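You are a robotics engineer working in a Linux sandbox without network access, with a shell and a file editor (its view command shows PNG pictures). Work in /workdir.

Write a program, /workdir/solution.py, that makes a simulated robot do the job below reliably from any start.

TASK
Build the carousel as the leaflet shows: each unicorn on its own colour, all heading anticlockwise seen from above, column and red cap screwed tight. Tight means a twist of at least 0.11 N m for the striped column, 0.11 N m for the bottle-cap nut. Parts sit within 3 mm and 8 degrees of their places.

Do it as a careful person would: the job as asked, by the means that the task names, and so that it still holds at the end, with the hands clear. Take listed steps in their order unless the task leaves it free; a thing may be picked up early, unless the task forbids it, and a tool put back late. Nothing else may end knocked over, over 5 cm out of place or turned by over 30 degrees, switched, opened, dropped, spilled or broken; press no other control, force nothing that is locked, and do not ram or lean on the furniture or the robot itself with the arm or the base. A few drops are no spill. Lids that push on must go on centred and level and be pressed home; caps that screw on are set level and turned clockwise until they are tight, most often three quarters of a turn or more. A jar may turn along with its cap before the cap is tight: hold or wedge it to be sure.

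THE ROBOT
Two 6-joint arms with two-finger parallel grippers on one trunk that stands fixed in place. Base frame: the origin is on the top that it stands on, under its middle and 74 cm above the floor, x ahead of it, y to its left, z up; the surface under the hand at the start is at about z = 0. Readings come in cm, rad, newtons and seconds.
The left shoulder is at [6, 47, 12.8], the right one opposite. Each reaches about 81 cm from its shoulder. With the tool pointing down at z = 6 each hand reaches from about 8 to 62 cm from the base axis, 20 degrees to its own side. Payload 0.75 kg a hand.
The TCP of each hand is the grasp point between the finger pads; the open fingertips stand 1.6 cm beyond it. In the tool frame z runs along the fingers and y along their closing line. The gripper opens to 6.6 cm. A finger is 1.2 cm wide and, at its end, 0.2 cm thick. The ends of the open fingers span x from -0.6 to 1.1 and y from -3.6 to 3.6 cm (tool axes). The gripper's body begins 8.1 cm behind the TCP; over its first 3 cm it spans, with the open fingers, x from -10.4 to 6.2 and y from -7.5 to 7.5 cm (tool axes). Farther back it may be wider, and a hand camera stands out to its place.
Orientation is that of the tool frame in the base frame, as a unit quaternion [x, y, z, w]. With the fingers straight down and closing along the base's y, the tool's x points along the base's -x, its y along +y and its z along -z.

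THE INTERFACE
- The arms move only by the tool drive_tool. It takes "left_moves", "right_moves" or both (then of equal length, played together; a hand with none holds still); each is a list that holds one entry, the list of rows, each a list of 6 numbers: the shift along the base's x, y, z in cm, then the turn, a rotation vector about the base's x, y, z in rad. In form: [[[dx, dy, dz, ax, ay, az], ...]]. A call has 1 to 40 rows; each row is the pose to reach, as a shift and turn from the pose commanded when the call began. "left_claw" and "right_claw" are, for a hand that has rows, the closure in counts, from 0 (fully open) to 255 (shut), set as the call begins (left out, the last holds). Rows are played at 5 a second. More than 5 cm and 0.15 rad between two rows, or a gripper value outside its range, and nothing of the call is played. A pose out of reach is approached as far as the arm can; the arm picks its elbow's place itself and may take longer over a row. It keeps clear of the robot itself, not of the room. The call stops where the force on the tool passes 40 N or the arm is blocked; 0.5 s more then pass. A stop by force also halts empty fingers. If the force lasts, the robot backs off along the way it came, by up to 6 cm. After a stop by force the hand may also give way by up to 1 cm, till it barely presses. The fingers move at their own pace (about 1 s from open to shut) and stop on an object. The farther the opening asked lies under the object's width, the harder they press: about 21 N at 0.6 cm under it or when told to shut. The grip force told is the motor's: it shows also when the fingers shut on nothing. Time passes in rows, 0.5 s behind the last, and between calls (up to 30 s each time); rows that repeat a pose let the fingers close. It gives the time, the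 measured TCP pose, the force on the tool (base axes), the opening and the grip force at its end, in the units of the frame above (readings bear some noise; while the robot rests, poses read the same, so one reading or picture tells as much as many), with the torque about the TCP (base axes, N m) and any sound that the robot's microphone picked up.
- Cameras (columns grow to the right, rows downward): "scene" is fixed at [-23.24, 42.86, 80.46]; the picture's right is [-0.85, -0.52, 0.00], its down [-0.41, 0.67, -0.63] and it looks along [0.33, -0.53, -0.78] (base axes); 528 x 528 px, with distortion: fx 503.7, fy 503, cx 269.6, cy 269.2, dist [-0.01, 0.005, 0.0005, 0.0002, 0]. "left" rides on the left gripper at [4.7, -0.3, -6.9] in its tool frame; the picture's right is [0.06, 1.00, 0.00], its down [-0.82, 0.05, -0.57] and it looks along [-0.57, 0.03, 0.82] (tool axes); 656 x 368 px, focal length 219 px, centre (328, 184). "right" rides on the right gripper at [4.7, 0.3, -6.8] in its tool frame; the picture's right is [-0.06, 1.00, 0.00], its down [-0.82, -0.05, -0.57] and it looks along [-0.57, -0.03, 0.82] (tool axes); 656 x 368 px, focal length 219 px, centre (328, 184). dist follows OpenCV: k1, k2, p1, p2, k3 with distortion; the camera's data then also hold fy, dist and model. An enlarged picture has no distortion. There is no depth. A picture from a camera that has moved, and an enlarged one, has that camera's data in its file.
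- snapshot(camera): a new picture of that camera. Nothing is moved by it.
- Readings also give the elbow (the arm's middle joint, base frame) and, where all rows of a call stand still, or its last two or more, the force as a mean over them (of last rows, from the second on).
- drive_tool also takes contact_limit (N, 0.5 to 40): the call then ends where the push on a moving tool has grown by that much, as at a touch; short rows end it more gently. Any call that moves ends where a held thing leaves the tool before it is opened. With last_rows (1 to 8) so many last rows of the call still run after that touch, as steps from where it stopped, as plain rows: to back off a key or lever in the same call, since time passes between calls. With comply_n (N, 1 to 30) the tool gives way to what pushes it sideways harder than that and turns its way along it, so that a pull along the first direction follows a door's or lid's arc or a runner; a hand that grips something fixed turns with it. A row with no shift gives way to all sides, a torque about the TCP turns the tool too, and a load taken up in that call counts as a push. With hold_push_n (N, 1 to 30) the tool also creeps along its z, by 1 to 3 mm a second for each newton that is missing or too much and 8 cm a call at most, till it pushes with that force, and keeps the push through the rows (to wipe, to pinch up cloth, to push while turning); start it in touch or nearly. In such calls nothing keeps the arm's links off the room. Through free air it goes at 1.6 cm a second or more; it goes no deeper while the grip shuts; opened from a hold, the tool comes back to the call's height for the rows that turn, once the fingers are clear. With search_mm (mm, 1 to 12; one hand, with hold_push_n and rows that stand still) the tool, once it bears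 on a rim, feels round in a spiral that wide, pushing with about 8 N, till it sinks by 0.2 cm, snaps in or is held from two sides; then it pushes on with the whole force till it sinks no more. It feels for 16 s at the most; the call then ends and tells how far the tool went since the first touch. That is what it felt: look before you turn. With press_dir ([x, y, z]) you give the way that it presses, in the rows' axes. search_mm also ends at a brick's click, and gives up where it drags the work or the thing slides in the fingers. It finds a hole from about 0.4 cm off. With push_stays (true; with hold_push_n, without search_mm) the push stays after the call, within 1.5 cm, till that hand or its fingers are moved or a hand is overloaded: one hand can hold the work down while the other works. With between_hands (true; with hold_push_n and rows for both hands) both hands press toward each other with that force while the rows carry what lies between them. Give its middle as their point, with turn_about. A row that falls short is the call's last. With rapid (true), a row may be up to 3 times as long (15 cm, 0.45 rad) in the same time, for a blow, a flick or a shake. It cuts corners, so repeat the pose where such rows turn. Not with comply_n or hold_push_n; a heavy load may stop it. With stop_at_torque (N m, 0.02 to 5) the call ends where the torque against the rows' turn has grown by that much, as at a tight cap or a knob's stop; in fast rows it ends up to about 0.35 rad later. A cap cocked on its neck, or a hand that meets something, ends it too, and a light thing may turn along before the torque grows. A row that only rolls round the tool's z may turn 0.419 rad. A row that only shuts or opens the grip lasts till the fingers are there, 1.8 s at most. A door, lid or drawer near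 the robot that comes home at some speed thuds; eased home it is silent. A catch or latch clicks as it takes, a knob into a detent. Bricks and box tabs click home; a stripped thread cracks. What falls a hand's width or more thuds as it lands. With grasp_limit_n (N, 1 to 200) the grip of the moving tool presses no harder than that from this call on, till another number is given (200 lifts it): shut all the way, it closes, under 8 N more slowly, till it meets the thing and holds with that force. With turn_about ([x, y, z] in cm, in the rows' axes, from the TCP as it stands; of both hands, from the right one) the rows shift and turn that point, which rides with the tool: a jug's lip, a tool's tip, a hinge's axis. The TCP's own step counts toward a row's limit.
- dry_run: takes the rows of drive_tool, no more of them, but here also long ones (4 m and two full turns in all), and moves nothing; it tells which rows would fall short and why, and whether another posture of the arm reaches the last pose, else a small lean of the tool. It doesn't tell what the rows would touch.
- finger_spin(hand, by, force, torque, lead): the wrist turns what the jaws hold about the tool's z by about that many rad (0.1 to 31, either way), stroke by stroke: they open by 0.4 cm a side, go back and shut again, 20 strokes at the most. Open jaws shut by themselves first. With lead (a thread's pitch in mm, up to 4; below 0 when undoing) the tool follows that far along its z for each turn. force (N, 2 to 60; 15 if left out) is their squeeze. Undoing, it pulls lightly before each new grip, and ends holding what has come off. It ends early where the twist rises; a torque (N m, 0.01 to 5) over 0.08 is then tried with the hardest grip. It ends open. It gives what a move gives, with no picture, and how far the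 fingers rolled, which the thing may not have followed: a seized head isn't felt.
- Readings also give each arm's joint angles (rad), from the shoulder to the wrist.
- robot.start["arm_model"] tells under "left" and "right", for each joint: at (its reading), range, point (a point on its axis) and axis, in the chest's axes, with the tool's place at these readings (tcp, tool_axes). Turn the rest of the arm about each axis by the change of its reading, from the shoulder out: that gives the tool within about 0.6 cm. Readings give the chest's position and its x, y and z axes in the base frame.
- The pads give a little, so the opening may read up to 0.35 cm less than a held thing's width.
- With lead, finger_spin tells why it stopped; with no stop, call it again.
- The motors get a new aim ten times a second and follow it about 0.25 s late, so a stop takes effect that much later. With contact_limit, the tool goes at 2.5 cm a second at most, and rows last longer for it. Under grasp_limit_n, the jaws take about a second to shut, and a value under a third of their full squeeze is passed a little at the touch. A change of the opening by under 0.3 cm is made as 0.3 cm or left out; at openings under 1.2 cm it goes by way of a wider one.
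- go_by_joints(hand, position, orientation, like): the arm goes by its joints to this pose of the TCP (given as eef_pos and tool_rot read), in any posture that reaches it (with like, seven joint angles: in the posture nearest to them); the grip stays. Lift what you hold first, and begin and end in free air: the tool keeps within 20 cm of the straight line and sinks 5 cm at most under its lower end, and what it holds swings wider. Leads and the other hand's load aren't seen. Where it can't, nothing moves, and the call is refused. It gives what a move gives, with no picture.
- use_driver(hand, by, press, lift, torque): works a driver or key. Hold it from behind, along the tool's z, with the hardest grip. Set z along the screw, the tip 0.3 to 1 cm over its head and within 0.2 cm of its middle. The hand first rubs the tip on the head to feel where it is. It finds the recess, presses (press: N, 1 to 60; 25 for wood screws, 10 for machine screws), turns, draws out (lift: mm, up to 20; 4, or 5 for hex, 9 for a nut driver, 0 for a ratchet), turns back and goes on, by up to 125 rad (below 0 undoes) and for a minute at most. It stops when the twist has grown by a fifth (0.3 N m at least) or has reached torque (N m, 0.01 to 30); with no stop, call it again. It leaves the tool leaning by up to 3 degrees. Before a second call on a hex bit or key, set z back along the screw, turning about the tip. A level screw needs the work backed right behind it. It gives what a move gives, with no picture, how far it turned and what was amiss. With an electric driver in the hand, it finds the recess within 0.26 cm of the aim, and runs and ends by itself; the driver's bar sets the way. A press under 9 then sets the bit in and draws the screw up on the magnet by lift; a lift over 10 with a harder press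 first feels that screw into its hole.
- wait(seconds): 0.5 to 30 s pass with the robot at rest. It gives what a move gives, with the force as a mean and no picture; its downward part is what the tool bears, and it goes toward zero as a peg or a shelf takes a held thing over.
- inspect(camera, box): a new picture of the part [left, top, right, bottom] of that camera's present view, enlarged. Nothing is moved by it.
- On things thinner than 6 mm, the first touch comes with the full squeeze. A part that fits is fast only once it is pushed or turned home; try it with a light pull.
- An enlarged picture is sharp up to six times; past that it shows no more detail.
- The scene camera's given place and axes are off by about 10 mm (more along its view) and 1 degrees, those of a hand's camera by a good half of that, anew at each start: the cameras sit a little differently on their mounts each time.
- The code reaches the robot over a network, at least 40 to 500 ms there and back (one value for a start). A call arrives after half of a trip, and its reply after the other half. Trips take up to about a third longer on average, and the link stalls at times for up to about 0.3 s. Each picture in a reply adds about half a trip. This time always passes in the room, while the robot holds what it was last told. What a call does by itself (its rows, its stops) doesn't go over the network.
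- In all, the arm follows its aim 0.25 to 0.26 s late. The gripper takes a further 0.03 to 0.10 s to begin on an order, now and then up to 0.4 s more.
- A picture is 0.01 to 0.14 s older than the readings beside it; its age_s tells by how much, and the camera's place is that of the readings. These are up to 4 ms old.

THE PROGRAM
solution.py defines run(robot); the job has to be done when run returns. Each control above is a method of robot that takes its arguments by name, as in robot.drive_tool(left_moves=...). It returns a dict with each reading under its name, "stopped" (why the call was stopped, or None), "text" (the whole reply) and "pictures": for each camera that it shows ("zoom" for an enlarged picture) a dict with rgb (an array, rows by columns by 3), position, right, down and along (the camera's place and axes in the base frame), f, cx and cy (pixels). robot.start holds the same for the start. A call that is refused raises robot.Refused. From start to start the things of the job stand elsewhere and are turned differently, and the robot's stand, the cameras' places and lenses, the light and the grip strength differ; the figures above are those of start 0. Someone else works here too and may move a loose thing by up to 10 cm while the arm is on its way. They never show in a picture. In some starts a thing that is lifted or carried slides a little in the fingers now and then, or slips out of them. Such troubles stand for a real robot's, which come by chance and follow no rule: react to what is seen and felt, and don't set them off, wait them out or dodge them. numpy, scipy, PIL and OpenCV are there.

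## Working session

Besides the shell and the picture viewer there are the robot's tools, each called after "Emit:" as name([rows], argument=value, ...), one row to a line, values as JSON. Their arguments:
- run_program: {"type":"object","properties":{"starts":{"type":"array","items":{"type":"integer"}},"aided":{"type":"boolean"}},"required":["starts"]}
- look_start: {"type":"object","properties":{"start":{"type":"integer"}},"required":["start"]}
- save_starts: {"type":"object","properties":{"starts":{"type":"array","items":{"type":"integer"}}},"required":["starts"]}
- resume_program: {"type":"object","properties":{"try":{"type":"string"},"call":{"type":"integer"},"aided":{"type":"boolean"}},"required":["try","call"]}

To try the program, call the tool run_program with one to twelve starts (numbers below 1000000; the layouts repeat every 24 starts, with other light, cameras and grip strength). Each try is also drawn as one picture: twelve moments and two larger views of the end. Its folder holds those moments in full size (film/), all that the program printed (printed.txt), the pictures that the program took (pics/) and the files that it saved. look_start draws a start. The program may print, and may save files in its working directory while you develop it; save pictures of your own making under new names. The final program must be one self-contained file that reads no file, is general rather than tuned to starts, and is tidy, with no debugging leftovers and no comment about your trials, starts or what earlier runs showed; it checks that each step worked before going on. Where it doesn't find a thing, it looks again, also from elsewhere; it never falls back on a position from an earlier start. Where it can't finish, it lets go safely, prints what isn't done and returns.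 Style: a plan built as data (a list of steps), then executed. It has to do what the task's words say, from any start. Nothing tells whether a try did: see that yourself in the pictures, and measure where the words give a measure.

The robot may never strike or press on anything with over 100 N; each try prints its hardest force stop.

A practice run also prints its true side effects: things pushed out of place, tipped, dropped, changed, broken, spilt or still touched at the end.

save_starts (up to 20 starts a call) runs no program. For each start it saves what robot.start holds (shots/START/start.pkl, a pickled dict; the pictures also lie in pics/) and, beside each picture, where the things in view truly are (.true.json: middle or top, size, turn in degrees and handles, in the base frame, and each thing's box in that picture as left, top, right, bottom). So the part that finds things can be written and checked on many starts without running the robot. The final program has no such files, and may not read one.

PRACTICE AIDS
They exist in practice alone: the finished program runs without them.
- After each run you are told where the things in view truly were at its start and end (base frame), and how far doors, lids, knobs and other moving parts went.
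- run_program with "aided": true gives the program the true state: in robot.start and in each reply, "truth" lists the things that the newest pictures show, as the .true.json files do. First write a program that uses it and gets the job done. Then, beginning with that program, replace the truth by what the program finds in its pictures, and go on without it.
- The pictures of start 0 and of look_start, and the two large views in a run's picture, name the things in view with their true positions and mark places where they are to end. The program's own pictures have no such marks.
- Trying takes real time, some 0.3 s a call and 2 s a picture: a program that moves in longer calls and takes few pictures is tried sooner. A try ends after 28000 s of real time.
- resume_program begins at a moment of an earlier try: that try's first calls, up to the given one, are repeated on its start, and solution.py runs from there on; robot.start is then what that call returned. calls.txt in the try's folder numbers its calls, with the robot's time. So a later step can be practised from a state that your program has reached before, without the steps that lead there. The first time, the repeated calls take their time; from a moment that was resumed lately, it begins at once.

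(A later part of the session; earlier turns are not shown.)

```bash
cd /workdir; cat s/f_job.py
```

```text
# ---------------------------------------------------------------- taking and placing

TIGHT = .11  # N m
PUSH = 15  # N; the hand leans down while it screws, so that the base does not turn along


class Job(Cell):
    """The moves that build the carousel."""

    def __init__(self, robot):
        super().__init__(robot)
        self.part, self.origin = None, None  # the part at hand, and where it was taken from
        self.watcher = None  # the arm that watches it
        self.misses = []  # the parts and tool poses with which taking has just failed

    def seat(self, part):
        """Where the part belongs."""
        if part in self.unicorns:
            return self.deck.T @ self.deck.slot(part.colour)
        return self.base.T @ pose(part.level * UP)

    def entry(self, part):
        """How far above its seat the part begins to engage."""
        if part in self.unicorns:
            return SLOT_TOP - .4
        return (7.6 if part.level < 7.6 else self.column.level + 12.4) - part.level

    def height(self, part):
        """How far the part is above its seat."""
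        return part.place[2] - self.seat(part)[2, 3]

    def offset(self, part):
        """How far a unicorn's middle is off its place: forward, inward and up."""
        middle = part.corners[:, 2].max() / 2 * UP
        return moved(inv(self.seat(part)) @ part.T, middle) - middle

    def marks(self, part):
        """The parts of the carousel by which the seat of this one is found."""
        if part in self.unicorns:
            return [self.deck]
        return {self.column: [self.base, self.deck], self.canopy: [self.deck, self.column],
                self.cap: [self.canopy, self.column]}.get(part, [self.base])

    # ------------------------------------------------------------ choosing

    def settings(self, arm, part, grip):
        """The part's poses at its seat that the hand can serve with this grip, best first, each after its mark."""
        room, seat, choices = self.gauge(arm, part.width + 1.2, [part], False), self.seat(part), []
        for T in [seat] if part.flat else [seat @ yawed(yaw) for yaw in range(0, 360, 15)]:
            tool = T @ inv(grip)
            q = arm.solve(raised(tool, self.entry(part) + 1.5))
            if q is not None and arm.solve(tool, q) is not None and room(tool) > .2:
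                choices.append((arm.ease(q) + min(room(tool), 2), T))
        return sorted(choices, key=lambda choice: -choice[0])

    def missed(self, T):
        """How often taking a part has just failed at about this tool pose."""
        return sum(norm(gap_to(T, miss) / np.repeat([3, .4], 3)) < 1 for _, miss in self.misses)

    def choose_grasp(self, arm, part):
        """The best tool pose for taking the part, in the part's frame, after a mark for how good it is."""
        room, choices, setting = self.gauge(arm, part.width + 1.6, [part], False), [], {}
        for grasp in part.grasps():
            T = part.T @ grasp
            gap = min(room(T), room(raised(T, 3)))
            q = arm.solve(T) if gap > .15 else None
            if q is not None and arm.solve(raised(T, 7), q) is not None:
                kind = tuple(np.round((grasp[:3, :3] if part.flat else grasp[2, :3]).ravel(), 2))
                if kind not in setting:
                    setting[kind] = max([mark for mark, _ in self.settings(arm, part, inv(grasp))], default=-20)
                mark = 2 * min(gap, 1.5) + arm.ease(q) + setting[kind] - (180 - tilt_of(T)) / 60 - self.missed(T)
                choices.append((mark, grasp))
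        choices.sort(key=lambda choice: -choice[0])
        margins = (OPEN, .6), (part.width + 1.6, .6), (part.width + 1.6, 0)
        return next(((mark, grasp) for opening, spare in margins for mark, grasp in choices
                     if mark > -9 and arm.clears_itself(part.T @ grasp, opening, spare)), (-9, None))

    def choose(self, parts):
        """The mark, hand, part and grasp with which one of these parts is best brought to its seat."""
        choices = [(mark - 3 * ramp(norm(part.place - arm.shoulder), 35, 65), arm, part, grasp)
                   for arm in self.arms for part in parts if norm(part.place - arm.shoulder) < 70
                   for mark, grasp in [self.choose_grasp(arm, part)] if mark > -9]
        return max(choices, key=lambda choice: choice[0], default=(-9, None, None, None))

    def choose_prod(self, parts):
        """The hand, unicorn and way with which one of these is best pushed upright, or None."""
        choices = []
        for arm, part in product(self.arms, parts):
            room = self.gauge(arm, 0, [part])
            for way in part.prods(self.offset(part)[0] < 0):
                poses = part.T @ way
                gap = min(map(room, poses))
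                first = arm.solve(poses[0]) if gap > .5 else None
                path = [None] if first is None else [arm.solve(T, first) for T in poses]
                if all(q is not None for q in path):
                    choices.append((min(map(arm.ease, path)) + min(gap, 1.5) - self.missed(poses[0]), (arm, part, way)))
        return max(choices, key=lambda choice: choice[0], default=(0, None))[1]

    # ------------------------------------------------------------ seeing closely

    def refit(self, arm, part, reach=.7):
        """Looks at a part that should be near where it is believed to be."""
        view, outline = self.look(arm, part.frame(reach + .5)), self.outline([part], part.T)
        slack = .8 * reach, part.wobble if part in self.built else part.slack
        for ways in ((0 * UP, .6 * UP, -.6 * UP, *ring(4) * .8), ring(10) * 1.4):
            fit = best_fit([view], outline, [shifted(part.T, reach * way) for way in ways], slack, reach, .7)
            if fit.share > .25 + reach / 5 and fit.support > 12:
                part.T = part.upright(fit.T) if part.thread and part in self.built else fit.T
                return
        raise Trouble(f'the {part.name} is not where it was')

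    def fit_load(self, arm, views):
        """Finds the load's pose in views that are given in the tool frame. It may have slipped between the pads.

        A flat one can be all but hidden in both views, and is then taken to sit as it did."""
        part, pad = arm.load, pose((.35, 0, 1))
        part.T, grip = arm.tool @ arm.grip, part.squared(arm.grip) if part.flat else arm.grip
        tips = np.radians([0, -8, 8, -18, 18, -30, 30])
        turns = (0, -7, 7, -15, 15, -25, 25) if part is self.deck else (0,)
        starts = [pad @ pose(turn=(0, tip, 0)) @ inv(pad) @ grip @ yawed(turn) for tip, turn in product(tips, turns)]
        starts += [shifted(grip, way) for way in ((-.7, 0, 0), (.7, 0, 0), (0, 0, .7), (0, 0, -.7), (0, 0, 1.4))]
        fit = best_fit(views, self.outline([part], part.T), starts, part.play, .6, .6)
        if fit.share > .35:
            arm.grip = fit.T
        elif not part.flat:
            raise Trouble(f'the {part.name} is not in the hand as it should be')
        part.T = arm.tool @ arm.grip

    def check_load(self, arm):
        """Sees with the hand's own camera how a round load sits in the fingers."""
        if not arm.load.flat:
            self.fit_load(arm, [self.look(arm, arm.load.frame(1)).moved(inv(arm.tool))])

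    def watch(self, arm, points, mark, across, elevations):
        """Puts a hand where its camera sees these points and the mark, if it can along the line across."""
        middle, choices, scene = points.mean(0), [], moved(mark.T, mark.skin)
        for yaw in arm.heading(middle) + np.arange(-105, 106, 15):
            for elevation in elevations:
                for distance in (19, 23, 27):
                    poses = [arm.aimed(middle, yaw, elevation, distance, off) for off in (15, 30, 42)]
                    eye = moved(poses[0], arm.lens.T[:3, 3])
                    hidden = np.any([part.hides(moved(inv(part.T), points), moved(inv(part.T), eye), .12)
                                     for part in self.known()], axis=0).mean()
                    merit = (min(abs(bearing(yaw) @ across), .9) - 3 * hidden - distance / 50
                             - abs(elevation - elevations[0]) / 100)
                    choices += [(merit - k / 20 + arm.lens.sees(arm.lens.project(moved(inv(T), scene))).mean(), T)
                                for k, T in enumerate(poses)]
        for T in self.free(arm, (T for _, T in sorted(choices, key=lambda choice: -choice[0])), 3):
            return self.travel(arm, T, opening=OPEN)
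        raise Trouble(f'the {arm.side} hand finds no place to watch from')

    def watch_load(self, arm, across):
        """Puts the other hand where it sees the place at which the load goes on."""
        part = arm.load
        below = np.outer([-5.5, -5] if part.broad else [-1.6, -1, -.5, 0], UP)
        self.watch(self.other(arm), moved(raised(self.seat(part), self.entry(part) + 1.5), below), self.marks(part)[0],
                   across, (22, 14, 30))

    def register(self, view, parts, at, spun=14):
        """The move that takes these parts of the carousel to where the view shows them, or None.

        The deck may have spun by that many degrees."""
        rock = .04 if parts == [self.deck] else .012
        slack = (.5, (rock, rock, .03 if self.deck in parts else .001))
        starts = [shifted(at, view.T[:3, :3] @ way) for way in (0 * UP, *ring(4) * .7)]
        starts += [self.deck.T @ yawed(sign * turn) @ inv(self.deck.T) @ at
                   for turn in range(7, spun + 1, 7) for sign in (-1, 1) if self.deck in parts]
        fit = best_fit([view], self.outline(parts, at), starts, slack, .7, .66)
        return fit.T @ inv(at) if fit.share > .5 and fit.support > 20 else None

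    def measure(self, arm):
        """Sees from two sides how the held part stands to its seat. A broad one blocks its own hand's view."""
        part, marks, watcher, views = arm.load, self.marks(arm.load), self.other(arm), []
        for n, seer in enumerate((watcher if part.broad else arm, watcher)):
            if n and part.broad:
                self.watch_load(arm, unit(np.cross(UP, part.place - moved(watcher.tool, watcher.lens.T[:3, 3]))))
            view = self.look(seer, np.r_[marks[0].frame(.3), part.frame(.5)])
            move = self.register(view, marks, raised(self.seat(part), self.entry(part)))
            if move is None and seer is watcher:
                raise Trouble('the carousel is not where it was')
            if move is not None and seer is arm:
                self.put(self.base, move @ self.base.T)
                move = pose()
            if move is not None:
                views.append(view.moved(inv(move @ arm.tool)))
        self.fit_load(arm, views)

    def fit_seated(self, watcher, part, height):
        """Looks at a part that should sit that much above its seat. Gives the fit, and how far off that place it is."""
        marks = self.marks(part)
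        points = [moved(each.T, each.skin[::len(each.skin) // 12]) for each in [part] + marks[:part is self.canopy]]
        self.watch(watcher, np.concatenate(points), marks[0], part.T[:3, 1], (25, 35, 15))
        view = self.look(watcher, np.r_[marks[0].frame(.5), part.frame(.5)])
        move = self.register(view, marks, part.T)
        if move is None:
            raise Trouble('the carousel is not where it was')
        self.put(self.base, move @ self.base.T)
        seat = part.T = raised(self.seat(part), height) @ yawed(0 if part.flat else yaw_of(inv(self.base.T) @ part.T))
        slack = (.07, .07, .5), (.05, .05, part.slack[2] / 5)
        fit = best_fit([view], self.outline([part], seat), [raised(seat, z) for z in (0, .4, .9, 1.5)], slack, .4, .65)
        return fit, gap_to(seat, fit.T)

    def check_seat(self, watcher, part, height=0.):
        """Sees that a part that was let go sits at its seat, or that much above it. In doubt both hands have a look."""
        fits = []
        for arm in (watcher, self.other(watcher)):
            self.rest(self.other(arm))
            fit, miss = self.fit_seated(arm, part, height)
            if fit.share > .4 and abs(miss[2]) < .22 and norm(miss[3:5]) < .12:
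                return
            fits.append(fit)
        fit = max(fits, key=lambda fit: fit.share)
        if fit.share > .4:
            part.T = fit.T
        if fit.share <= .4 or not part.thread:
            self.built.remove(part)
        raise Trouble(f'the {part.name} does not sit in its place')

    def see_lean(self, parts):
        """Looks from both sides, low enough to see under the canopy, how these unicorns stand in their slots."""
        deck, views = self.deck, []
        for arm in self.arms:
            middle = deck.place + 3 * UP
            ways = [(arm.heading(middle) + arm.sign * turn, 22, 22) for turn in (-15, 25)]
            self.rest(self.other(arm))
            for view in self.views_of(arm, middle, 9, ways):
                move = self.register(view, [deck], deck.T, 180)
                if move is not None:
                    self.put(deck, move @ deck.T)
                    views.append(view.moved(inv(deck.T)))
        self.rest(arm)
        if not views:
            raise Trouble('the carousel is not where it was')
        for part in parts:
            slot, part.T = deck.slot(part.colour), self.seat(part)
            starts = [slot @ pose(turn=(aside, forward, 0)) for forward in (0, .07) for aside in (0, -.08, .08)]
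            fit = best_fit(views, self.outline([part], part.T), starts, (.06, (.06, .06, .02)), .3, .85)
            if fit.share < .4:
                raise Trouble(f'the {part.name} does not sit in its place')
            part.T = deck.T @ fit.T

    # ------------------------------------------------------------ moves

    def close(self, arm, part):
        """Shuts the fingers on the part."""
        arm.set_opening(0)
        if not arm.holds(part):
            raise Trouble(f'the fingers missed the {part.name}')
        arm.load, arm.grip, part.held = part, part.squared(inv(arm.tool) @ part.T), True
        part.T = arm.tool @ arm.grip

    def take(self, arm, part, grasp):
        """Brings the fingers round the part, looking at it on the way, and shuts them."""
        self.rest(self.other(arm))
        self.misses.append((part, part.T @ grasp))
        was, top, room = part.place, part.clearance(grasp), self.gauge(arm, part.width + 1.6, [part], False)
        above = raised(part.T @ grasp, top + .5)
        lookouts = [raised(above @ pose((0, y, 0)), more) for more in (1.5, 4.5, 0) for y in part.asides]
        lookouts = (T for T in lookouts if all(room(between(T, above, share)) > .5 for share in np.arange(0, 1, .2)))
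        self.travel(arm, next(self.free(arm, lookouts, 1), above), opening=OPEN)
        self.refit(arm, part)
        arm.set_opening(part.width + 1.6)
        arm.slide(raised(part.T @ grasp, top + .5), 1.5)
        arm.settle(raised(part.T @ grasp, 2), .25)
        self.refit(arm, part, .4)
        arm.settle(part.T @ grasp, .15)
< truncated lines 269-291 >
..., np.clip(above, 2.5, 3.5))

    def rise(self, arm, height):
        """Goes straight up, or back if the fingers lie flat, as far as the arm reaches."""
        way = UP if tilt_of(arm.tool) > 130 else -arm.tool[:3, 2]
        paths = (arm.straight(arm.q, shifted(arm.tool, share * height * way), 1.2) for share in (1, .6, .3))
        arm.play(next(filter(None, paths), [arm.q]))

    def bring(self, arm):
        """Carries the load over its seat, and the other hand to where it can watch. Gives the load's turn there."""
        part, watcher = arm.load, self.other(arm)
        self.rest(watcher)
        settings = self.settings(arm, part, arm.grip)
        if not settings:
            raise Trouble(f'the {arm.side} hand cannot bring the {part.name} to its place')
        turn, hover = inv(self.seat(part)) @ settings[0][1], raised(settings[0][1], self.entry(part) + 1.5)
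        self.travel(arm, hover @ inv(arm.grip))
        self.check_load(arm)
        arm.settle(raised(hover, -.5) @ inv(arm.grip), .4)
        self.watch_load(arm, bearing(watcher.heading(part.place) + 45) if part.broad else arm.tool[:3, 1])
        return turn

    def line_up(self, arm, turn):
        """Brings the load close and straight above its seat."""
        part = arm.load
        for _ in range(5):
            self.measure(arm)
            goal = raised(self.seat(part) @ turn, self.entry(part) + .6)
            miss = gap_to(part.T, goal)
            arm.settle(goal @ inv(arm.grip), .13)
            if norm(miss[:2]) < .3 and norm(miss[3:5]) < .035 and abs(miss[2]) < .6:
                return
        raise Trouble(f'the {part.name} cannot be lined up')

    def press_to(self, arm, seat, height, enough):
        """Tells whether the load has got down far enough, after a push to that height if it had not."""
        if self.height(arm.load) > enough - .15:
            arm.slide(raised(seat, height) @ inv(arm.grip), .4)
        return self.height(arm.load) < enough

    def gets_home(self, arm, seat):
        """Whether the load, once it has engaged, gets as far as it goes without being screwed."""
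        part, deck = arm.load, self.deck
        if part is self.cap:  # cocked on the stud, it would fall off when it is let go
            self.measure(arm)
            return self.height(part) < part.thread + .15 and norm(part.T[:2, 2]) < .09
        if not part.flat:
            return part.thread > 0 or self.press_to(arm, seat, -.1, .3) or self.press_to(arm, seat, -.4, .6)
        move = self.register(self.look(arm, deck.frame(.3)), [deck], deck.T)
        if move is not None:  # the deck rocks under the hand, and rights itself afterwards
            self.put(deck, shifted(deck.T, (moved(move, deck.place) - deck.place) * [1, 1, 0]) @ yawed(yaw_of(move)))
        return norm(gap_to(self.seat(part), part.T)[:2]) < .5 and self.height(part) < .8

    def insert(self, arm, turn):
        """Lowers the load onto its stud or into its slot. If it lands on the rim, it is lifted and lined up anew."""
        part = arm.load
        entry = self.entry(part)
        for _ in range(5):
            self.line_up(arm, turn)
            seat = self.seat(part) @ turn
            arm.play(arm.way_to(*(seat @ pose((0, y, entry + z)) @ inv(arm.grip) for y, z in part.feel), pace=.24))
            if self.press_to(arm, seat, entry + part.feel[-1][1] - .4, entry - part.bite) and self.gets_home(arm, seat):
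                return
            arm.slide(raised(seat, entry + 1) @ inv(arm.grip), .5)
        raise Trouble(f'the {part.name} does not go on')

    def deck_marks(self, waiting):
        """How well one of the waiting unicorns could be served, for each turn of the deck."""
        deck, marks = self.deck.T, {}
        for angle in range(-90, 91, 15):
            self.put(self.deck, deck @ yawed(angle))
            marks[angle] = self.choose(waiting)[0] - abs(angle) / 150
        self.put(self.deck, deck)
        return marks

    def best_turn(self, arm, hold, marks):
        """The best turn that a hand holding a unicorn at this tool pose can give the deck: mark, angle and path."""
        room, deck, best = self.gauge(arm, 2, self.built + self.unicorns, False), self.deck.T, (-99, 0, [])
        for way in (-1, 1):
            q, path = None, []
            for angle in way * np.arange(0, 95, 5):
                T = deck @ yawed(angle) @ inv(deck) @ hold
                q = arm.solve(T, q)
                if q is None or room(T) < min(.4, .6 * room(hold)) or arm.solve(raised(T, 4), q) is None:
                    break
                path.append(q)
                if angle in marks:
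                    best = max(best, (marks[angle] + arm.ease(q) / 3, angle, list(path)), key=lambda choice: choice[0])
        return best

    def turn_deck(self, arm, marks):
        """Turns the deck by the unicorn in the hand, so that the slot of one that is waiting gets easy to serve."""
        self.rest(self.other(arm))
        _, angle, path = self.best_turn(arm, raised(arm.tool, -.3 - self.height(arm.load)), marks)
        if angle:
            arm.play(path)
            self.put(self.deck, self.deck.T @ yawed(angle))

    def set_aside(self, waiting, least):
        """Sets a part aside, if that gets the mark for serving one of these above the least. Tells whether it did."""
        for other in self.known(*self.built, *self.unicorns, *self.fixtures, *waiting):
            was, other.T = other.T, None
            (mark, _, freed, _), other.T = self.choose(waiting), was
            _, arm, _, grasp = self.choose([other]) if mark > least else (0, None, None, None)
            if arm is not None:
                spots = [T @ yawed(yaw) for T in self.bare_spot(arm, other, freed) for yaw in range(0, 360, 45)]
                room = self.gauge(arm, other.width + 1.6, [other], False)
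                for T in spots:
                    if room(T @ grasp) > 1.5 and arm.solve(T @ grasp) is not None:
                        self.pick(arm, other, grasp)
                        self.origin = raised(T, -.1)
                        self.set_down(arm)
                        return True
        return False

    def bring_slot_round(self, waiting, least):
        """Turns the deck by a unicorn on it, if that gets the mark for serving a waiting one above the least."""
        marks = self.deck_marks(waiting)
        choices = [(self.best_turn(arm, T, marks)[0] - self.missed(T) - ramp(norm(T[:3, 3] - arm.shoulder), 40, 60),
                    arm, part, grasp)
                   for part in self.built if part.flat for arm in self.arms for grasp in part.grasps()
                   for T in [part.T @ grasp] if self.gauge(arm, 2, [part], False)(T) > .55]
        mark, arm, part, grasp = max(choices, key=lambda choice: choice[0], default=(-9, None, None, None))
        if mark > least:
            self.take(arm, part, grasp)
            self.turn_deck(arm, marks)
            self.release(arm)
            part.T = self.seat(part)
            self.rest(arm)
            self.locate(arm)

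    def nudge(self, arm, part, way):
        """Pushes a unicorn with the shut fingers, and leaves it slowly so that it doesn't rock over again."""
        self.misses.append((part, part.T @ way[0]))
        arm.set_opening(0)
        self.travel(arm, part.T @ way[0])
        self.refit(arm, part)
        arm.settle(part.T @ way[1], .25)
        if arm.play(arm.way_to(*part.T @ way[2:], pace=.15)):
            raise Trouble(f'the {arm.side} hand met something')
        self.rest(arm)

    def regrip(self, arm, part):
        """Takes a part that sits on its thread anew, with the wrist turned back."""
        self.let_go(arm)
        arm.wind_back()
        part.T = pose(part.upright(part.T)[:3, 3])
        self.refit(arm, part, .8)
        arm.settle(part.T @ part.grasp(yaw_of(arm.tool @ hand_pose((0, 0, 0), 0))), .17)
        self.close(arm, part)
        T = part.T
        self.put(self.base, yawed(yaw_of(self.base.T), part.place * [1, 1, 0]))
        part.T = T

    def take_to_screw(self, part):
        """Takes a part that sits on its thread from straight above, with the hand that reaches best."""
        choices = [(arm.ease(q * [1, 1, 1, 1, 1, 0]) - arm.clockwise * q[5] / 10, arm, grasp) for arm in self.arms
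                   for grasp in map(part.grasp, range(0, 360, 10))
                   for q in [arm.solve(raised(part.T @ grasp, part.clearance(grasp) + .5))]
                   if q is not None and abs(q[5]) < ROLL]
        if not choices:
            raise Trouble(f'no hand can turn the {part.name}')
        _, arm, grasp = max(choices, key=lambda choice: choice[0])
        self.take(arm, part, grasp)
        return arm

    def turn_round(self):
        """Turns the finished carousel on the table by its cap, the way that keeps the cap tight."""
        arm = self.take_to_screw(self.cap)
        arm.command(arm.circling(self.cap.place * [1, 1, 0], np.arange(0, 1.45, .05), 0), stop_at_torque=TIGHT)
        arm.relax()
        self.release(arm)
        self.rest(arm)
        self.cap.T = self.seat(self.cap)
        self.locate(arm)

    def set_down(self, arm):
        """Puts the load back where it was taken from."""
        part = arm.load
        self.travel(arm, raised(self.origin, 3) @ inv(arm.grip))
        arm.settle(raised(self.origin, 2) @ inv(arm.grip))
        arm.slide(self.origin @ inv(arm.grip), .3)
        self.release(arm)
        part.T = self.origin

    # ------------------------------------------------------------ steps

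    def holder(self):
        return next((arm for arm in self.arms if arm.load), None)

    def put_on(self, parts):
        """Takes the best placed of these parts to its seat, or goes on with that."""
        if self.part not in self.built:
            waiting, arm = [part for part in parts if part not in self.built], self.holder()
            if arm is None:
                choice = self.choose(waiting)
                if choice[0] < 0:
                    if not self.set_aside(waiting, choice[0] + 1.5) and waiting[0].flat:
                        self.bring_slot_round(waiting, choice[0] + 1.5)
                    choice = self.choose(waiting)
                _, arm, self.part, grasp = choice
                if arm is None:
                    self.part = waiting[0]
                    raise Trouble(f'no hand can get at the {self.part.name}')
                self.pick(arm, self.part, grasp)
            turn = self.bring(arm)
            self.insert(arm, turn)
            self.built.append(self.part)
            if len(waiting) > 1:
                self.turn_deck(arm, self.deck_marks([part for part in waiting if part is not self.part]))
                if self.height(self.part) > .9:
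                    self.built.pop()
                    raise Trouble(f'the {self.part.name} came out of its slot')
            if self.part is not self.column:
                self.release(arm)
                self.part.T = raised(self.seat(self.part) @ turn, self.part.thread)
                self.rest(arm)
            self.watcher = self.other(arm)
        if not self.holder():
            self.check_seat(self.watcher, self.part, self.part.thread)

    def screw(self, parts):
        """Screws a part down, stroke by stroke, and tightens it."""
        part = self.part = parts[0]
        if part not in self.built:
            self.put_on(parts)
        arm = self.holder() or self.take_to_screw(part)
        self.rest(self.other(arm))
        for stroke in range(16):
            push = PUSH + np.clip(2 * (stroke - 5), 0, 7)
            seated = arm.spin(part.place * [1, 1, 0], push)
            self.regrip(arm, part)
            if seated and arm.wring(part.place * [1, 1, 0], push, TIGHT + .09) > TIGHT + .07:
                self.release(arm)
                self.rest(arm)
                part.T = self.seat(part)
                self.locate(self.other(arm))
                return self.check_seat(self.other(arm), part)
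        raise Trouble(f'the {part.name} does not get tight')

    def straighten(self, parts):
        """Tips back the unicorns that lean forward and are within reach, before the canopy is in the way."""
        self.part = self.deck
        for _ in range(6):
            self.see_lean(parts)
            prod = self.choose_prod([part for part in parts if abs(self.offset(part)[0]) > .11])
            if prod is None:
                return
            self.nudge(*prod)

    def true_up(self, parts):
        """Rights the unicorns that lean two ways at once in their slots, which takes them too far off their places."""
        self.part = self.deck
        for _ in range(8):
            self.see_lean(parts)
            leaning = [part for part in parts if norm(self.offset(part)) > .28 and abs(self.offset(part)[0]) > .11]
            if not leaning:
                return
            prod = self.choose_prod(leaning)
            if prod is None:
                self.turn_round()
            else:
                self.nudge(*prod)
        raise Trouble(f'the {leaning[0].name} leans in its slot')

    def clear_up(self, _):
        for arm in self.arms:
            self.rest(arm)

    def get_clear(self):
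        """Frees both hands and takes them to rest. A part that is carried stays in the hand."""
        for arm in self.arms:
            arm.anchor()
            if arm.load and (arm.load in self.built or not arm.holds(arm.load)):
                self.let_go(arm)
            elif not arm.load and arm.opening < 3.2:
                arm.set_opening(arm.opening + 1.6)
            if self.gauge(arm, arm.opening)(arm.tool) < 2.5:
                self.rise(arm, 6)
        for arm in sorted(self.arms, key=lambda arm: -arm.tool[2, 3] if not arm.load else 0):
            self.rest(arm)

    def recover(self):
        """After a mishap: gets clear, and looks where the carousel and the parts at hand are now."""
        self.get_clear()
        if self.holder() and self.holder().load is not self.part:
            self.set_down(self.holder())
            self.get_clear()
        parts = [part for part in self.parts if part is self.part or part in dict(self.misses)]
        if parts:
            free = [arm for arm in self.arms if not arm.load]
            arm = min(free, key=lambda arm: norm(parts[0].place - arm.shoulder))
            self.locate(arm)
            for part in parts:
                if part.flat and part in self.built:
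                    part.T = self.seat(part)
                elif part not in self.built and not part.held:
                    with suppress(Trouble):
                        self.find_again(arm, part)

    def give_up(self):
        """Lets go of everything without a drop."""
        try:
            self.get_clear()
            if self.holder():
                self.set_down(self.holder())
                self.get_clear()
        except Trouble as trouble:
            print(f'The hands could not be cleared: {trouble}.')
```

```bash
cd /workdir; cat s/d_arm.py; cat s/g_plan.py
```

```text
# ---------------------------------------------------------------- the arms

JOINTS = [0, 1, 3, 4, 5, 6]
OPEN = 6.6
ROLL = 2.8  # how far the wrist turns either way
STIFFNESS = 20000  # of the big joints, in N cm for each radian
LEAD = .125 / (2 * np.pi)  # the threads' way for each radian


def finger_outline(opening):
    """The edges of both fingers that the hand's camera sees, in the tool frame."""
    edges = []
    for sign in (-1, 1):
        near, far, root, back, heel = (np.array([x, sign * (y + opening / 2), z]) for x, y, z in (
            (.99, -.005, 1.61), (.031, -.018, 1.594), (-1.549, .426, -2.7), (.989, .193, 1.61), (1.557, 1.432, -1.2)))
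        edges += [line(.9 * near + .1 * far, .1 * near + .9 * far, 14, (0, -sign, 0), 'black', 'lit', darker=1),
                  line(.97 * far + .03 * root, root, 40, (0, -sign, 0), 'black', 'lit', darker=1),
                  line(.97 * back + .03 * heel, heel, 40, (1, 0, 0), 'black', 'lit', darker=1)]
    return edges


def cover_fingers(view, opening):
    """Masks the fingers in a view from their own hand, given in the tool frame."""
    corners = np.array([(.99, 0, 1.61), (.03, 0, 1.59), (-2.7, .75, -5.8), (-2.7, 20, -5.8), (1.8, 40, -2.3),
                        (1.8, 1.9, -2.3), (.99, .19, 1.61)]) + [0, opening / 2, 0]
    for sign in (-1, 1):
        uv = np.round(view.project(corners * [1, sign, 1])).clip(-30000, 30000).astype(np.int32)
        cv2.fillPoly(view.covered, [uv], 1)
        cv2.polylines(view.covered, [uv], True, 1, 5)


# The hand's convex pieces, each between two rectangles (x, x, y, y, z): finger, its root, rail, camera, motor, wrist.
HAND = np.array([((0, 1, 0, .2, TIP), (-2.7, 2.8, 0, 3.2, -6)), ((-2.7, 2.8, 0, 3.2, -6), (-2.7, 2.8, 0, 3.2, -8)),
                 ((-2.7, 2.7, -7.5, 7.5, -8.1), (-3.5, 3.5, -7.5, 7.5, -12)),
                 ((3.2, 6.2, -2.2, 2.2, -6.5), (3.2, 6.5, -2.2, 2.2, -11)),
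                 ((-10.4, -3.5, -2.5, 2.5, -9), (-10.4, -3.5, -2.5, 2.5, -15)),
                 ((-3.5, 3.5, -3.5, 3.5, -12), (-3.5, 3.5, -3.5, 3.5, -23))])


def hand_pieces(opening):
    """Points that fill each piece of the hand."""
    pieces = [np.array([(x, y, z) for x0, x1, y0, y1, z in np.linspace(*piece, 4)
                        for x in (x0, (x0 + x1) / 2, x1) for y in (y0, (y0 + y1) / 2, y1)]) for piece in HAND]
    return [(piece + [0, opening / 2, 0]) * [1, sign, 1] for piece in pieces[:2] for sign in (-1, 1)] + pieces[2:]


def hand_distance(X, opening):
    """How far points, given in the tool frame, lie from the hand."""
    x, y, z = X[:, 0], np.abs(X[:, 1]) - opening / 2 * (np.arange(len(HAND)) < 2)[:, None], X[:, 2]
    front, back = HAND.transpose(1, 2, 0)[..., None]
    x0, x1, y0, y1, z0 = front + (back - front) * ramp(z, front[4], back[4])
    return np.sqrt(((x - x.clip(x0, x1)) ** 2 + (y - y.clip(y0, y1)) ** 2 + (z - z0) ** 2).min(0))


class Arm:
    """One arm with its camera. Its poses are the true ones, as far as the flaws of its joints are known."""

    def __init__(self, robot, readings, side):
        self.robot, self.readings, self.side = robot, readings, side
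        model = robot.start['arm_model'][side]
        chest = pose(readings['chest position'], np.transpose(readings['chest axes']))
        self.zero, self.limits = np.array(model['at'])[JOINTS], np.array(model['range'])[JOINTS]
        self.limits[3:5] = [-1.9, 1.9], [.3, self.limits[4, 1]]
        self.pivots = moved(chest, model['point'])[JOINTS]
        self.axes = unit(np.array(model['axis'])[JOINTS] @ chest[:3, :3].T)
        self.home = chest @ pose(model['tcp'], Rotation.from_matrix(np.transpose(model['tool_axes'])).as_matrix())
        self.shoulder = self.pivots[1]
        self.flaws = np.zeros(12)  # each joint's offset, then its sag under load
        self.lens = View(robot.start['pictures'][side]).moved(inv(self.chain(self.q)[0]))  # in the tool frame
        self.sign = np.sign(self.shoulder[1])
        self.clockwise = np.sign(self.axes[5] @ self.home[:3, 2])  # the sense of the last joint
        self.tint = np.ones(3, np.float32)  # the camera's colour cast
        self.aim, self.trim = self.q, np.zeros(6)  # the joints' command, and how far off it they were found to rest
        self.cleared = {}  # what the robot has told about poses near its shoulder
        self.load, self.grip = None, None  # the part in the hand, and its pose in the tool frame

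    def reading(self, name):
        return np.array(self.readings[f'{self.side}_{name}'])

    def call(self, control, **arguments):
        try:
            reply = getattr(self.robot, control)(**arguments)
        except self.robot.Refused as refusal:
            raise Trouble(f'the {self.side} arm refused: {refusal}') from None
        self.readings.update({key: value for key, value in reply.items() if key != 'pictures'})
        if self.load:
            self.load.T = self.tool @ self.grip
        return reply

    def chain(self, q):
        """The tool's pose and Jacobian of a flawless arm."""
        T, pivots, axes = np.eye(4), np.zeros((6, 3)), np.zeros((6, 3))
        for i in range(6):
            pivots[i], axes[i] = moved(T, self.pivots[i]), T[:3, :3] @ self.axes[i]
            R = cv2.Rodrigues(axes[i] * (q[i] - self.zero[i]))[0]
            T = pose(pivots[i] - R @ pivots[i], R) @ T
        T = T @ self.home
        return T, np.r_[np.cross(axes, T[:3, 3] - pivots).T, axes.T]

    def bend(self, q):
        """By how much the joints stand off their readings."""
        T, J = self.chain(q)
        load = J.T @ np.r_[-UP, np.cross(T[:3, :3] @ [-1, 0, -12], -UP)] / 40
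        return self.flaws[:6] + self.flaws[6:] * load

    def tool_at(self, q):
        return self.chain(q + self.bend(q))[0]

    @property
    def q(self):
        q = self.reading('joint angles')[JOINTS]
        T, J = self.chain(q)
        return q + np.linalg.lstsq(J[:3], self.reading('eef_pos') - T[:3, 3], rcond=.05)[0]

    @property
    def tool(self):
        return self.tool_at(self.q)

    @property
    def opening(self):
        return float(self.reading('opening'))

    def holds(self, part):
        return max(.35 * part.width, part.width - .45) < self.opening < part.width + .25

    def solve(self, T, near=None):
        """The joint readings that put the tool at T, or None if it is out of reach."""
        wrist = moved(T, [0, 0, -norm(self.home[:3, 3] - self.pivots[4])]) - self.shoulder
        if norm(wrist) > norm(self.pivots[2] - self.shoulder) + norm(self.pivots[4] - self.pivots[2]) - .4:
            return None
        if near is None:
            was = self.pivots[4] - self.shoulder
            swing = wrap(np.arctan2(wrist[1], wrist[0]) - np.arctan2(was[1], was[0])) * self.axes[0, 2]
            q = np.array([self.zero[0] + swing, norm(wrist) / 30 - 1.5, 3.6 - norm(wrist) / 22, 0, 1.5, 0])
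            q[5] = rotvec(inv(self.chain(q)[0]) @ T)[2] * self.clockwise
        else:
            q = near + self.bend(near)
        weights = np.repeat([1, 20], 3)
        for _ in range(40):
            there, J = self.chain(q)
            miss, J = gap_to(there, T) * weights, J * weights[:, None]
            if norm(miss) < .003:
                q = q - self.bend(q - self.bend(q))
                q = wrap(q) if near is None else q
                within, spare = q.clip(self.limits[:, 0] + .03, self.limits[:, 1] - .03), 0 if near is None else .06
                return within if (np.abs(within - q) <= [0, 0, 0, 0, 0, spare]).all() else None
            step = np.linalg.solve(J.T @ J + .3 * np.eye(6), J.T @ miss)
            q += step * min(1, .4 / np.abs(step).max())
        return None

    def ease(self, q):
        """A mark for a posture: 0 for a comfortable one, less for one that is stretched or twisted."""
        return -float(3 * ramp(q[2], .7, .2) + ramp(abs(q[3]), .5, 1.8) + 2 * ramp(q[4], .7, .3) + ramp(q[4], 1.9, 2.2)
                      + ramp(abs(q[5]), .5, 3) + ramp(abs(q[5]), 2.8, 3))

    def clears_itself(self, T, opening, spare):
        """Whether the hand gets down to T at this opening, with that much to spare toward the robot's own body."""
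        key, q = (T.round(1).tobytes(), self.load or opening, spare), self.solve(T)
        if key not in self.cleared and q[2] > 2.2:
            if not self.load:
                self.set_opening(opening)
            poses = [self.chain(p)[0] for p in np.linspace(self.aim, self.solve(raised(T, 7), q), 12)]
            poses.append(shifted(self.chain(q)[0], spare * (unit((self.shoulder - T[:3, 3]) * [1, 1, 0]) - UP)))
            rows = [gap_to(poses[0], there).tolist() for there in poses[1:]]
            self.cleared[key] = f'{len(rows)} (' not in self.call('dry_run', **{f'{self.side}_moves': [rows]})['text']
        return self.cleared.get(key, True)

    def straight(self, q, T, pace=1.):
        """Joint readings along the straight way from q to T, or None."""
        start, path = self.tool_at(q), []
        gap = gap_to(start, T)
        n = int(max(norm(gap[:3]) / pace, norm(gap[3:]) / .1)) + 1
        for i in range(n):
            q = self.solve(between(start, T, (i + 1) / n), q)
            if q is None:
                return None
            path.append(q)
        return path

    def rows(self, a, b):
        """How many rows the way by the joints from a to b takes at full pace."""
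        poses = [self.chain(q)[0] for q in np.linspace(a, b, 9)]
        gaps = np.array([gap_to(A, B) for A, B in zip(poses, poses[1:])])
        return int(8 * max(norm(gaps[:, :3]).max() / 3.5, norm(gaps[:, 3:]).max() / .115)) + 1

    def droop(self, q):
        """By how much the joints rest off their command, and the half width of their friction."""
        sag = np.array([0, .0155 + .016 * q[1], .0065, 0, 0, 0])
        return sag + self.trim, np.array([.003, .006 + .6 * sag[1], .007, .003, .005, .004])

    def anchor(self):
        """Gives the arm a known command that leaves it where it is."""
        self.trim *= 0
        aim = self.q - self.droop(self.q)[0]
        T = self.chain(aim)[0]
        with suppress(Trouble):
            self.call('go_by_joints', hand=self.side, position=T[:3, 3].tolist(),
                      orientation=Rotation.from_matrix(T[:3, :3]).as_quat().tolist(),
                      like=self.reading('joint angles').tolist())
            self.aim = aim

    def steps(self, a, b):
        """The joint commands that lead from a to b in rows of a length that is allowed."""
        gap = gap_to(self.chain(a)[0], self.chain(b)[0])
        rows = abs(b[5] - a[5]) / .4 if (a[:5] == b[:5]).all() else max(norm(gap[:3]) / 4.7, norm(gap[3:]) / .145)
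        return np.linspace(a, b, int(rows) + 2)[1:]

    def command(self, aims, opening=None, **options):
        """Plays a list of joint commands. Tells why it was stopped, if it was."""
        if opening is not None:
            options[f'{self.side}_claw'] = int(round(255 * (1 - min(opening, OPEN) / OPEN)))
        aims = [aim for a, b in zip([self.aim, *aims], aims) for aim in self.steps(a, b)]
        for first in range(0, len(aims), 24):
            start, batch = self.chain(self.aim)[0], aims[first:first + 24]
            rows = [gap_to(start, self.chain(aim)[0]).tolist() for aim in batch]
            stopped = self.call('drive_tool', **{f'{self.side}_moves': [rows]}, **options)['stopped']
            self.aim = batch[-1]
            if stopped:
                self.aim = self.q
                self.anchor()
            if self.load and not self.holds(self.load):
                raise Trouble(f'the {self.load.name} slipped out of the {self.side} hand')
            if stopped:
                return stopped

    def play(self, path, **options):
        """Moves along a list of joint readings, with the joints' sag and friction made up for."""
        path = [self.q, *path, path[-1]]
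        steps = np.diff(path[:-1], axis=0)
        aims = []
        for q, step in zip(path, [steps[0], *steps, steps[-1]]):
            sag, friction = self.droop(q)
            aims.append(q - sag + .9 * friction * np.clip(step / (.2 * np.abs(step[:5]).max() + .0003), -1, 1))
        return self.command(aims + [path[-1] - sag], **options)

    def way_to(self, *poses, pace=1.):
        path = [self.q]
        for T in poses:
            leg = self.straight(path[-1], T, pace)
            if leg is None:
                raise Trouble(f'the {self.side} hand cannot reach that far')
            path += leg
        return path[1:]

    def slide(self, T, pace=1., **options):
        return self.play(self.way_to(T, pace=pace), **options)

    def settle(self, T, within=.12, rise=1.):
        """Comes down to T through free air, again and again until it rests near enough."""
        path = self.way_to(T)
        for _ in range(5):
            if self.play(path):
                raise Trouble(f'the {self.side} hand met something')
            self.trim = np.clip(self.trim + .7 * (self.q - path[-1]), -.02, .02)
            miss = norm(gap_to(self.tool, T) * [1, 1, .5, 5, 5, 2])
            if miss < within:
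                return
            if miss > .8:
                self.anchor()
            top = self.straight(path[-1], raised(T, rise), 2) or path
            aside = np.maximum(.012 - np.abs(top[-1] - path[-1]), 0) * np.sign(self.q - path[-1])
            path = [path[-1] + share * (top[-1] - path[-1] + aside) for share in (.5, 1, .75, .5, .25, 0)]
        if norm(gap_to(self.tool, T)[:3]) > .7:
            raise Trouble(f'the {self.side} hand does not get to its place')

    def set_opening(self, opening):
        if abs(opening - self.opening) > .1:
            self.command([self.aim] * (5 if abs(opening - self.opening) > 2.5 else 3), opening)

    def wind_back(self):
        """Turns the last joint alone anticlockwise, as far as it goes."""
        self.command([np.r_[self.aim[:5], -self.clockwise * ROLL]])

    def circling(self, axis, turns, push):
        """Leans down with push (N), and gives the commands that then turn the hand clockwise about an upright axis."""
        path, start = [self.q], self.tool
        for turn in turns:
            path.append(self.solve(pose(axis - turn * LEAD * UP, -turn * UP) @ pose(-axis) @ start, path[-1]))
            if path[-1] is None:
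                raise Trouble(f'the {self.side} hand cannot turn that far')
        self.trim *= 0
        aims = np.array(path) - self.droop(path[0])[0] - push * self.chain(path[0])[1][2] / STIFFNESS
        self.command(list(np.linspace(self.aim, aims[0], 4)[1:]))
        return list(aims[2:])

    def relax(self):
        self.command([self.q - self.droop(self.q)[0]] * 2)

    def spin(self, axis, push):
        """Turns as far as the wrist goes. Tells whether the twist rose before that."""
        angle = max(ROLL - self.clockwise * self.q[5], .1)
        aims = self.circling(axis, np.linspace(0, angle, int(angle / .14) + 2), push)
        stopped = self.command(aims, stop_at_torque=.1)
        self.relax()
        return bool(stopped)

    def wring(self, axis, push, wanted):
        """Turns on in small steps until the wrist bears the twist wanted. Gives the most that it bore twice running."""
        twists = [0]
        for aim in self.circling(axis, np.arange(0, 1.2, .05), push):
            self.command([aim] * 2)
            twists.append(-self.reading('wrist_torque') @ self.tool[:3, 2])
            if min(twists[-2:]) > wanted:
                break
        self.relax()
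        return np.minimum(twists[1:], twists[:-1]).max()

    def aimed(self, point, yaw, elevation, distance, off=20):
        """The tool pose from which the camera looks down at a point, off degrees beside the fingers' direction."""
        T, slope = hand_pose((0, 0, 0), yaw, 90 - elevation - off), np.radians(elevation)
        eye = point - distance * (bearing(yaw) * np.cos(slope) - UP * np.sin(slope))
        return shifted(T, eye - moved(T, self.lens.T[:3, 3]))

    def heading(self, point):
        """The yaw of the way from the shoulder to a point."""
        return np.degrees(np.arctan2(point[1] - self.shoulder[1], point[0] - self.shoulder[0]))

    def body(self):
        """Points on the hand and the forearm."""
        tool = self.tool
        forearm = np.linspace(moved(tool, [0, 0, -20]), self.reading('elbow'), 10)
        return np.concatenate([moved(tool, piece) for piece in hand_pieces(self.opening)]
                              + [forearm + 3 * way for way in np.r_[np.eye(3), -np.eye(3)]])

    def picture(self, box=None):
        """A picture whose camera pose is given in the tool frame, as mounted by design."""
        if box is None:
            view = View(self.call('snapshot', camera=self.side)['pictures'][self.side])
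        else:
            view = View(self.call('inspect', camera=self.side, box=[int(round(b)) for b in box])['pictures']['zoom'])
        return view.moved(inv(self.chain(self.q)[0]))

    def find_mount(self):
        """Works out from the fingers' outlines how the camera really sits on the hand."""
        self.set_opening(OPEN)
        self.lens = self.picture()
        middle = self.lens.project([0, 0, 0])
        shots = [(self.lens, self.opening)]
        for opening in (4.5, 2.5):
            self.set_opening(opening)
            shots.append((self.picture(np.r_[middle - [131, 74], middle + [131, 74]]), self.opening))
        across, along = np.linspace(-1.4, 1.4, 5), np.linspace(-2.4, 2.4, 7)
        guesses = [pose(self.lens.T[:3, :3] @ (x, y, z)) for x in across for y in across for z in along]
        fits = [Fit([self.lens], lambda eye: finger_outline(shots[0][1]), guess, (.5, .01)) for guess in guesses]
        best = max(fits, key=lambda fit: fit.merit)
        if best.share < .6:
            raise Trouble(f'the {self.side} camera does not make out the fingers')
        x = np.r_[best.T[:3, 3], rotvec(best.T)]
        for reach in (4, 2):
            finds = [find_edges(view, finger_outline(opening), pose(x[:3], x[3:]), reach)[0] for view, opening in shots]

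            def misses(x):
                return np.concatenate([x / np.repeat([.6, .01], 3)] + [
                    ((uv - view.project(moved(pose(x[:3], x[3:]), X))) * normal).sum(1) / .4
                    for (view, _), (X, uv, normal, _) in zip(shots, finds)])
            x = least_squares(misses, x, loss='soft_l1').x
        self.lens = self.lens.moved(inv(pose(x[:3], x[3:])))
        cover_fingers(self.lens, OPEN)

    def look(self, at=None):
        """A view in the base frame with the fingers masked, enlarged to the points given."""
        tool, box = self.tool, None
        if at is not None:
            size = np.array(self.lens.covered.shape[::-1])
            uv = self.lens.project(moved(inv(tool), at)).clip(0, size)
            span = np.maximum(uv.max(0) - uv.min(0), size / 5)
            span = size * (span / size).max()
            corner = ((uv.max(0) + uv.min(0) - span) / 2).clip(0, size - span)
            box = np.r_[corner, corner + span] if span[0] < .9 * size[0] else None
        view = self.picture(box)
        view.T, view.image = self.lens.T, view.image / self.tint
        cover_fingers(view, self.opening)
        view.q = self.q
        return view.moved(tool)


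# ---------------------------------------------------------------- the plan

UNICORNS = [f'{colour} unicorn' for colour in COLOURS]
ATTEMPTS = 5

# What is to be done, the step that does it, and the parts that it is about.
PLAN = [('finding the base', Job.calibrate, []),
        ('finding the parts', Job.survey, ['deck', 'canopy', 'column', *UNICORNS, 'cap', 'spacer']),
        ('spacer on the stud', Job.put_on, ['spacer']),
        ('deck on the spacer', Job.put_on, ['deck']),
        ('column on the stud', Job.put_on, ['column']),
        ('column screwed tight', Job.screw, ['column']),
        *[(f'{nth} unicorn on its colour', Job.put_on, UNICORNS)
          for nth in ('first', 'second', 'third', 'fourth', 'fifth')],
        ('unicorns upright', Job.straighten, UNICORNS),
        ('canopy on the column', Job.put_on, ['canopy']),
        ('cap on the stud', Job.put_on, ['cap']),
        ('cap screwed tight', Job.screw, ['cap']),
        ('unicorns within 3 mm of their places', Job.true_up, UNICORNS),
        ('hands clear', Job.clear_up, [])]


def carry_out(job, step, names):
    """Does one step, again after each mishap. Tells whether it worked."""
    job.part = None
    for attempt in range(ATTEMPTS):
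        try:
            if attempt:
                job.recover()
            step(job, [part for part in job.parts if part.name in names])
            return True
        except Trouble as trouble:
            print(f'Trouble: {trouble}.')
    return False


def run(robot):
    job = Job(robot)
    for n, (_, step, names) in enumerate(PLAN):
        if not carry_out(job, step, names):
            job.give_up()
            print('Not done:', '; '.join(goal for goal, _, _ in PLAN[n:]))
            return
    print('The carousel is built.')
```

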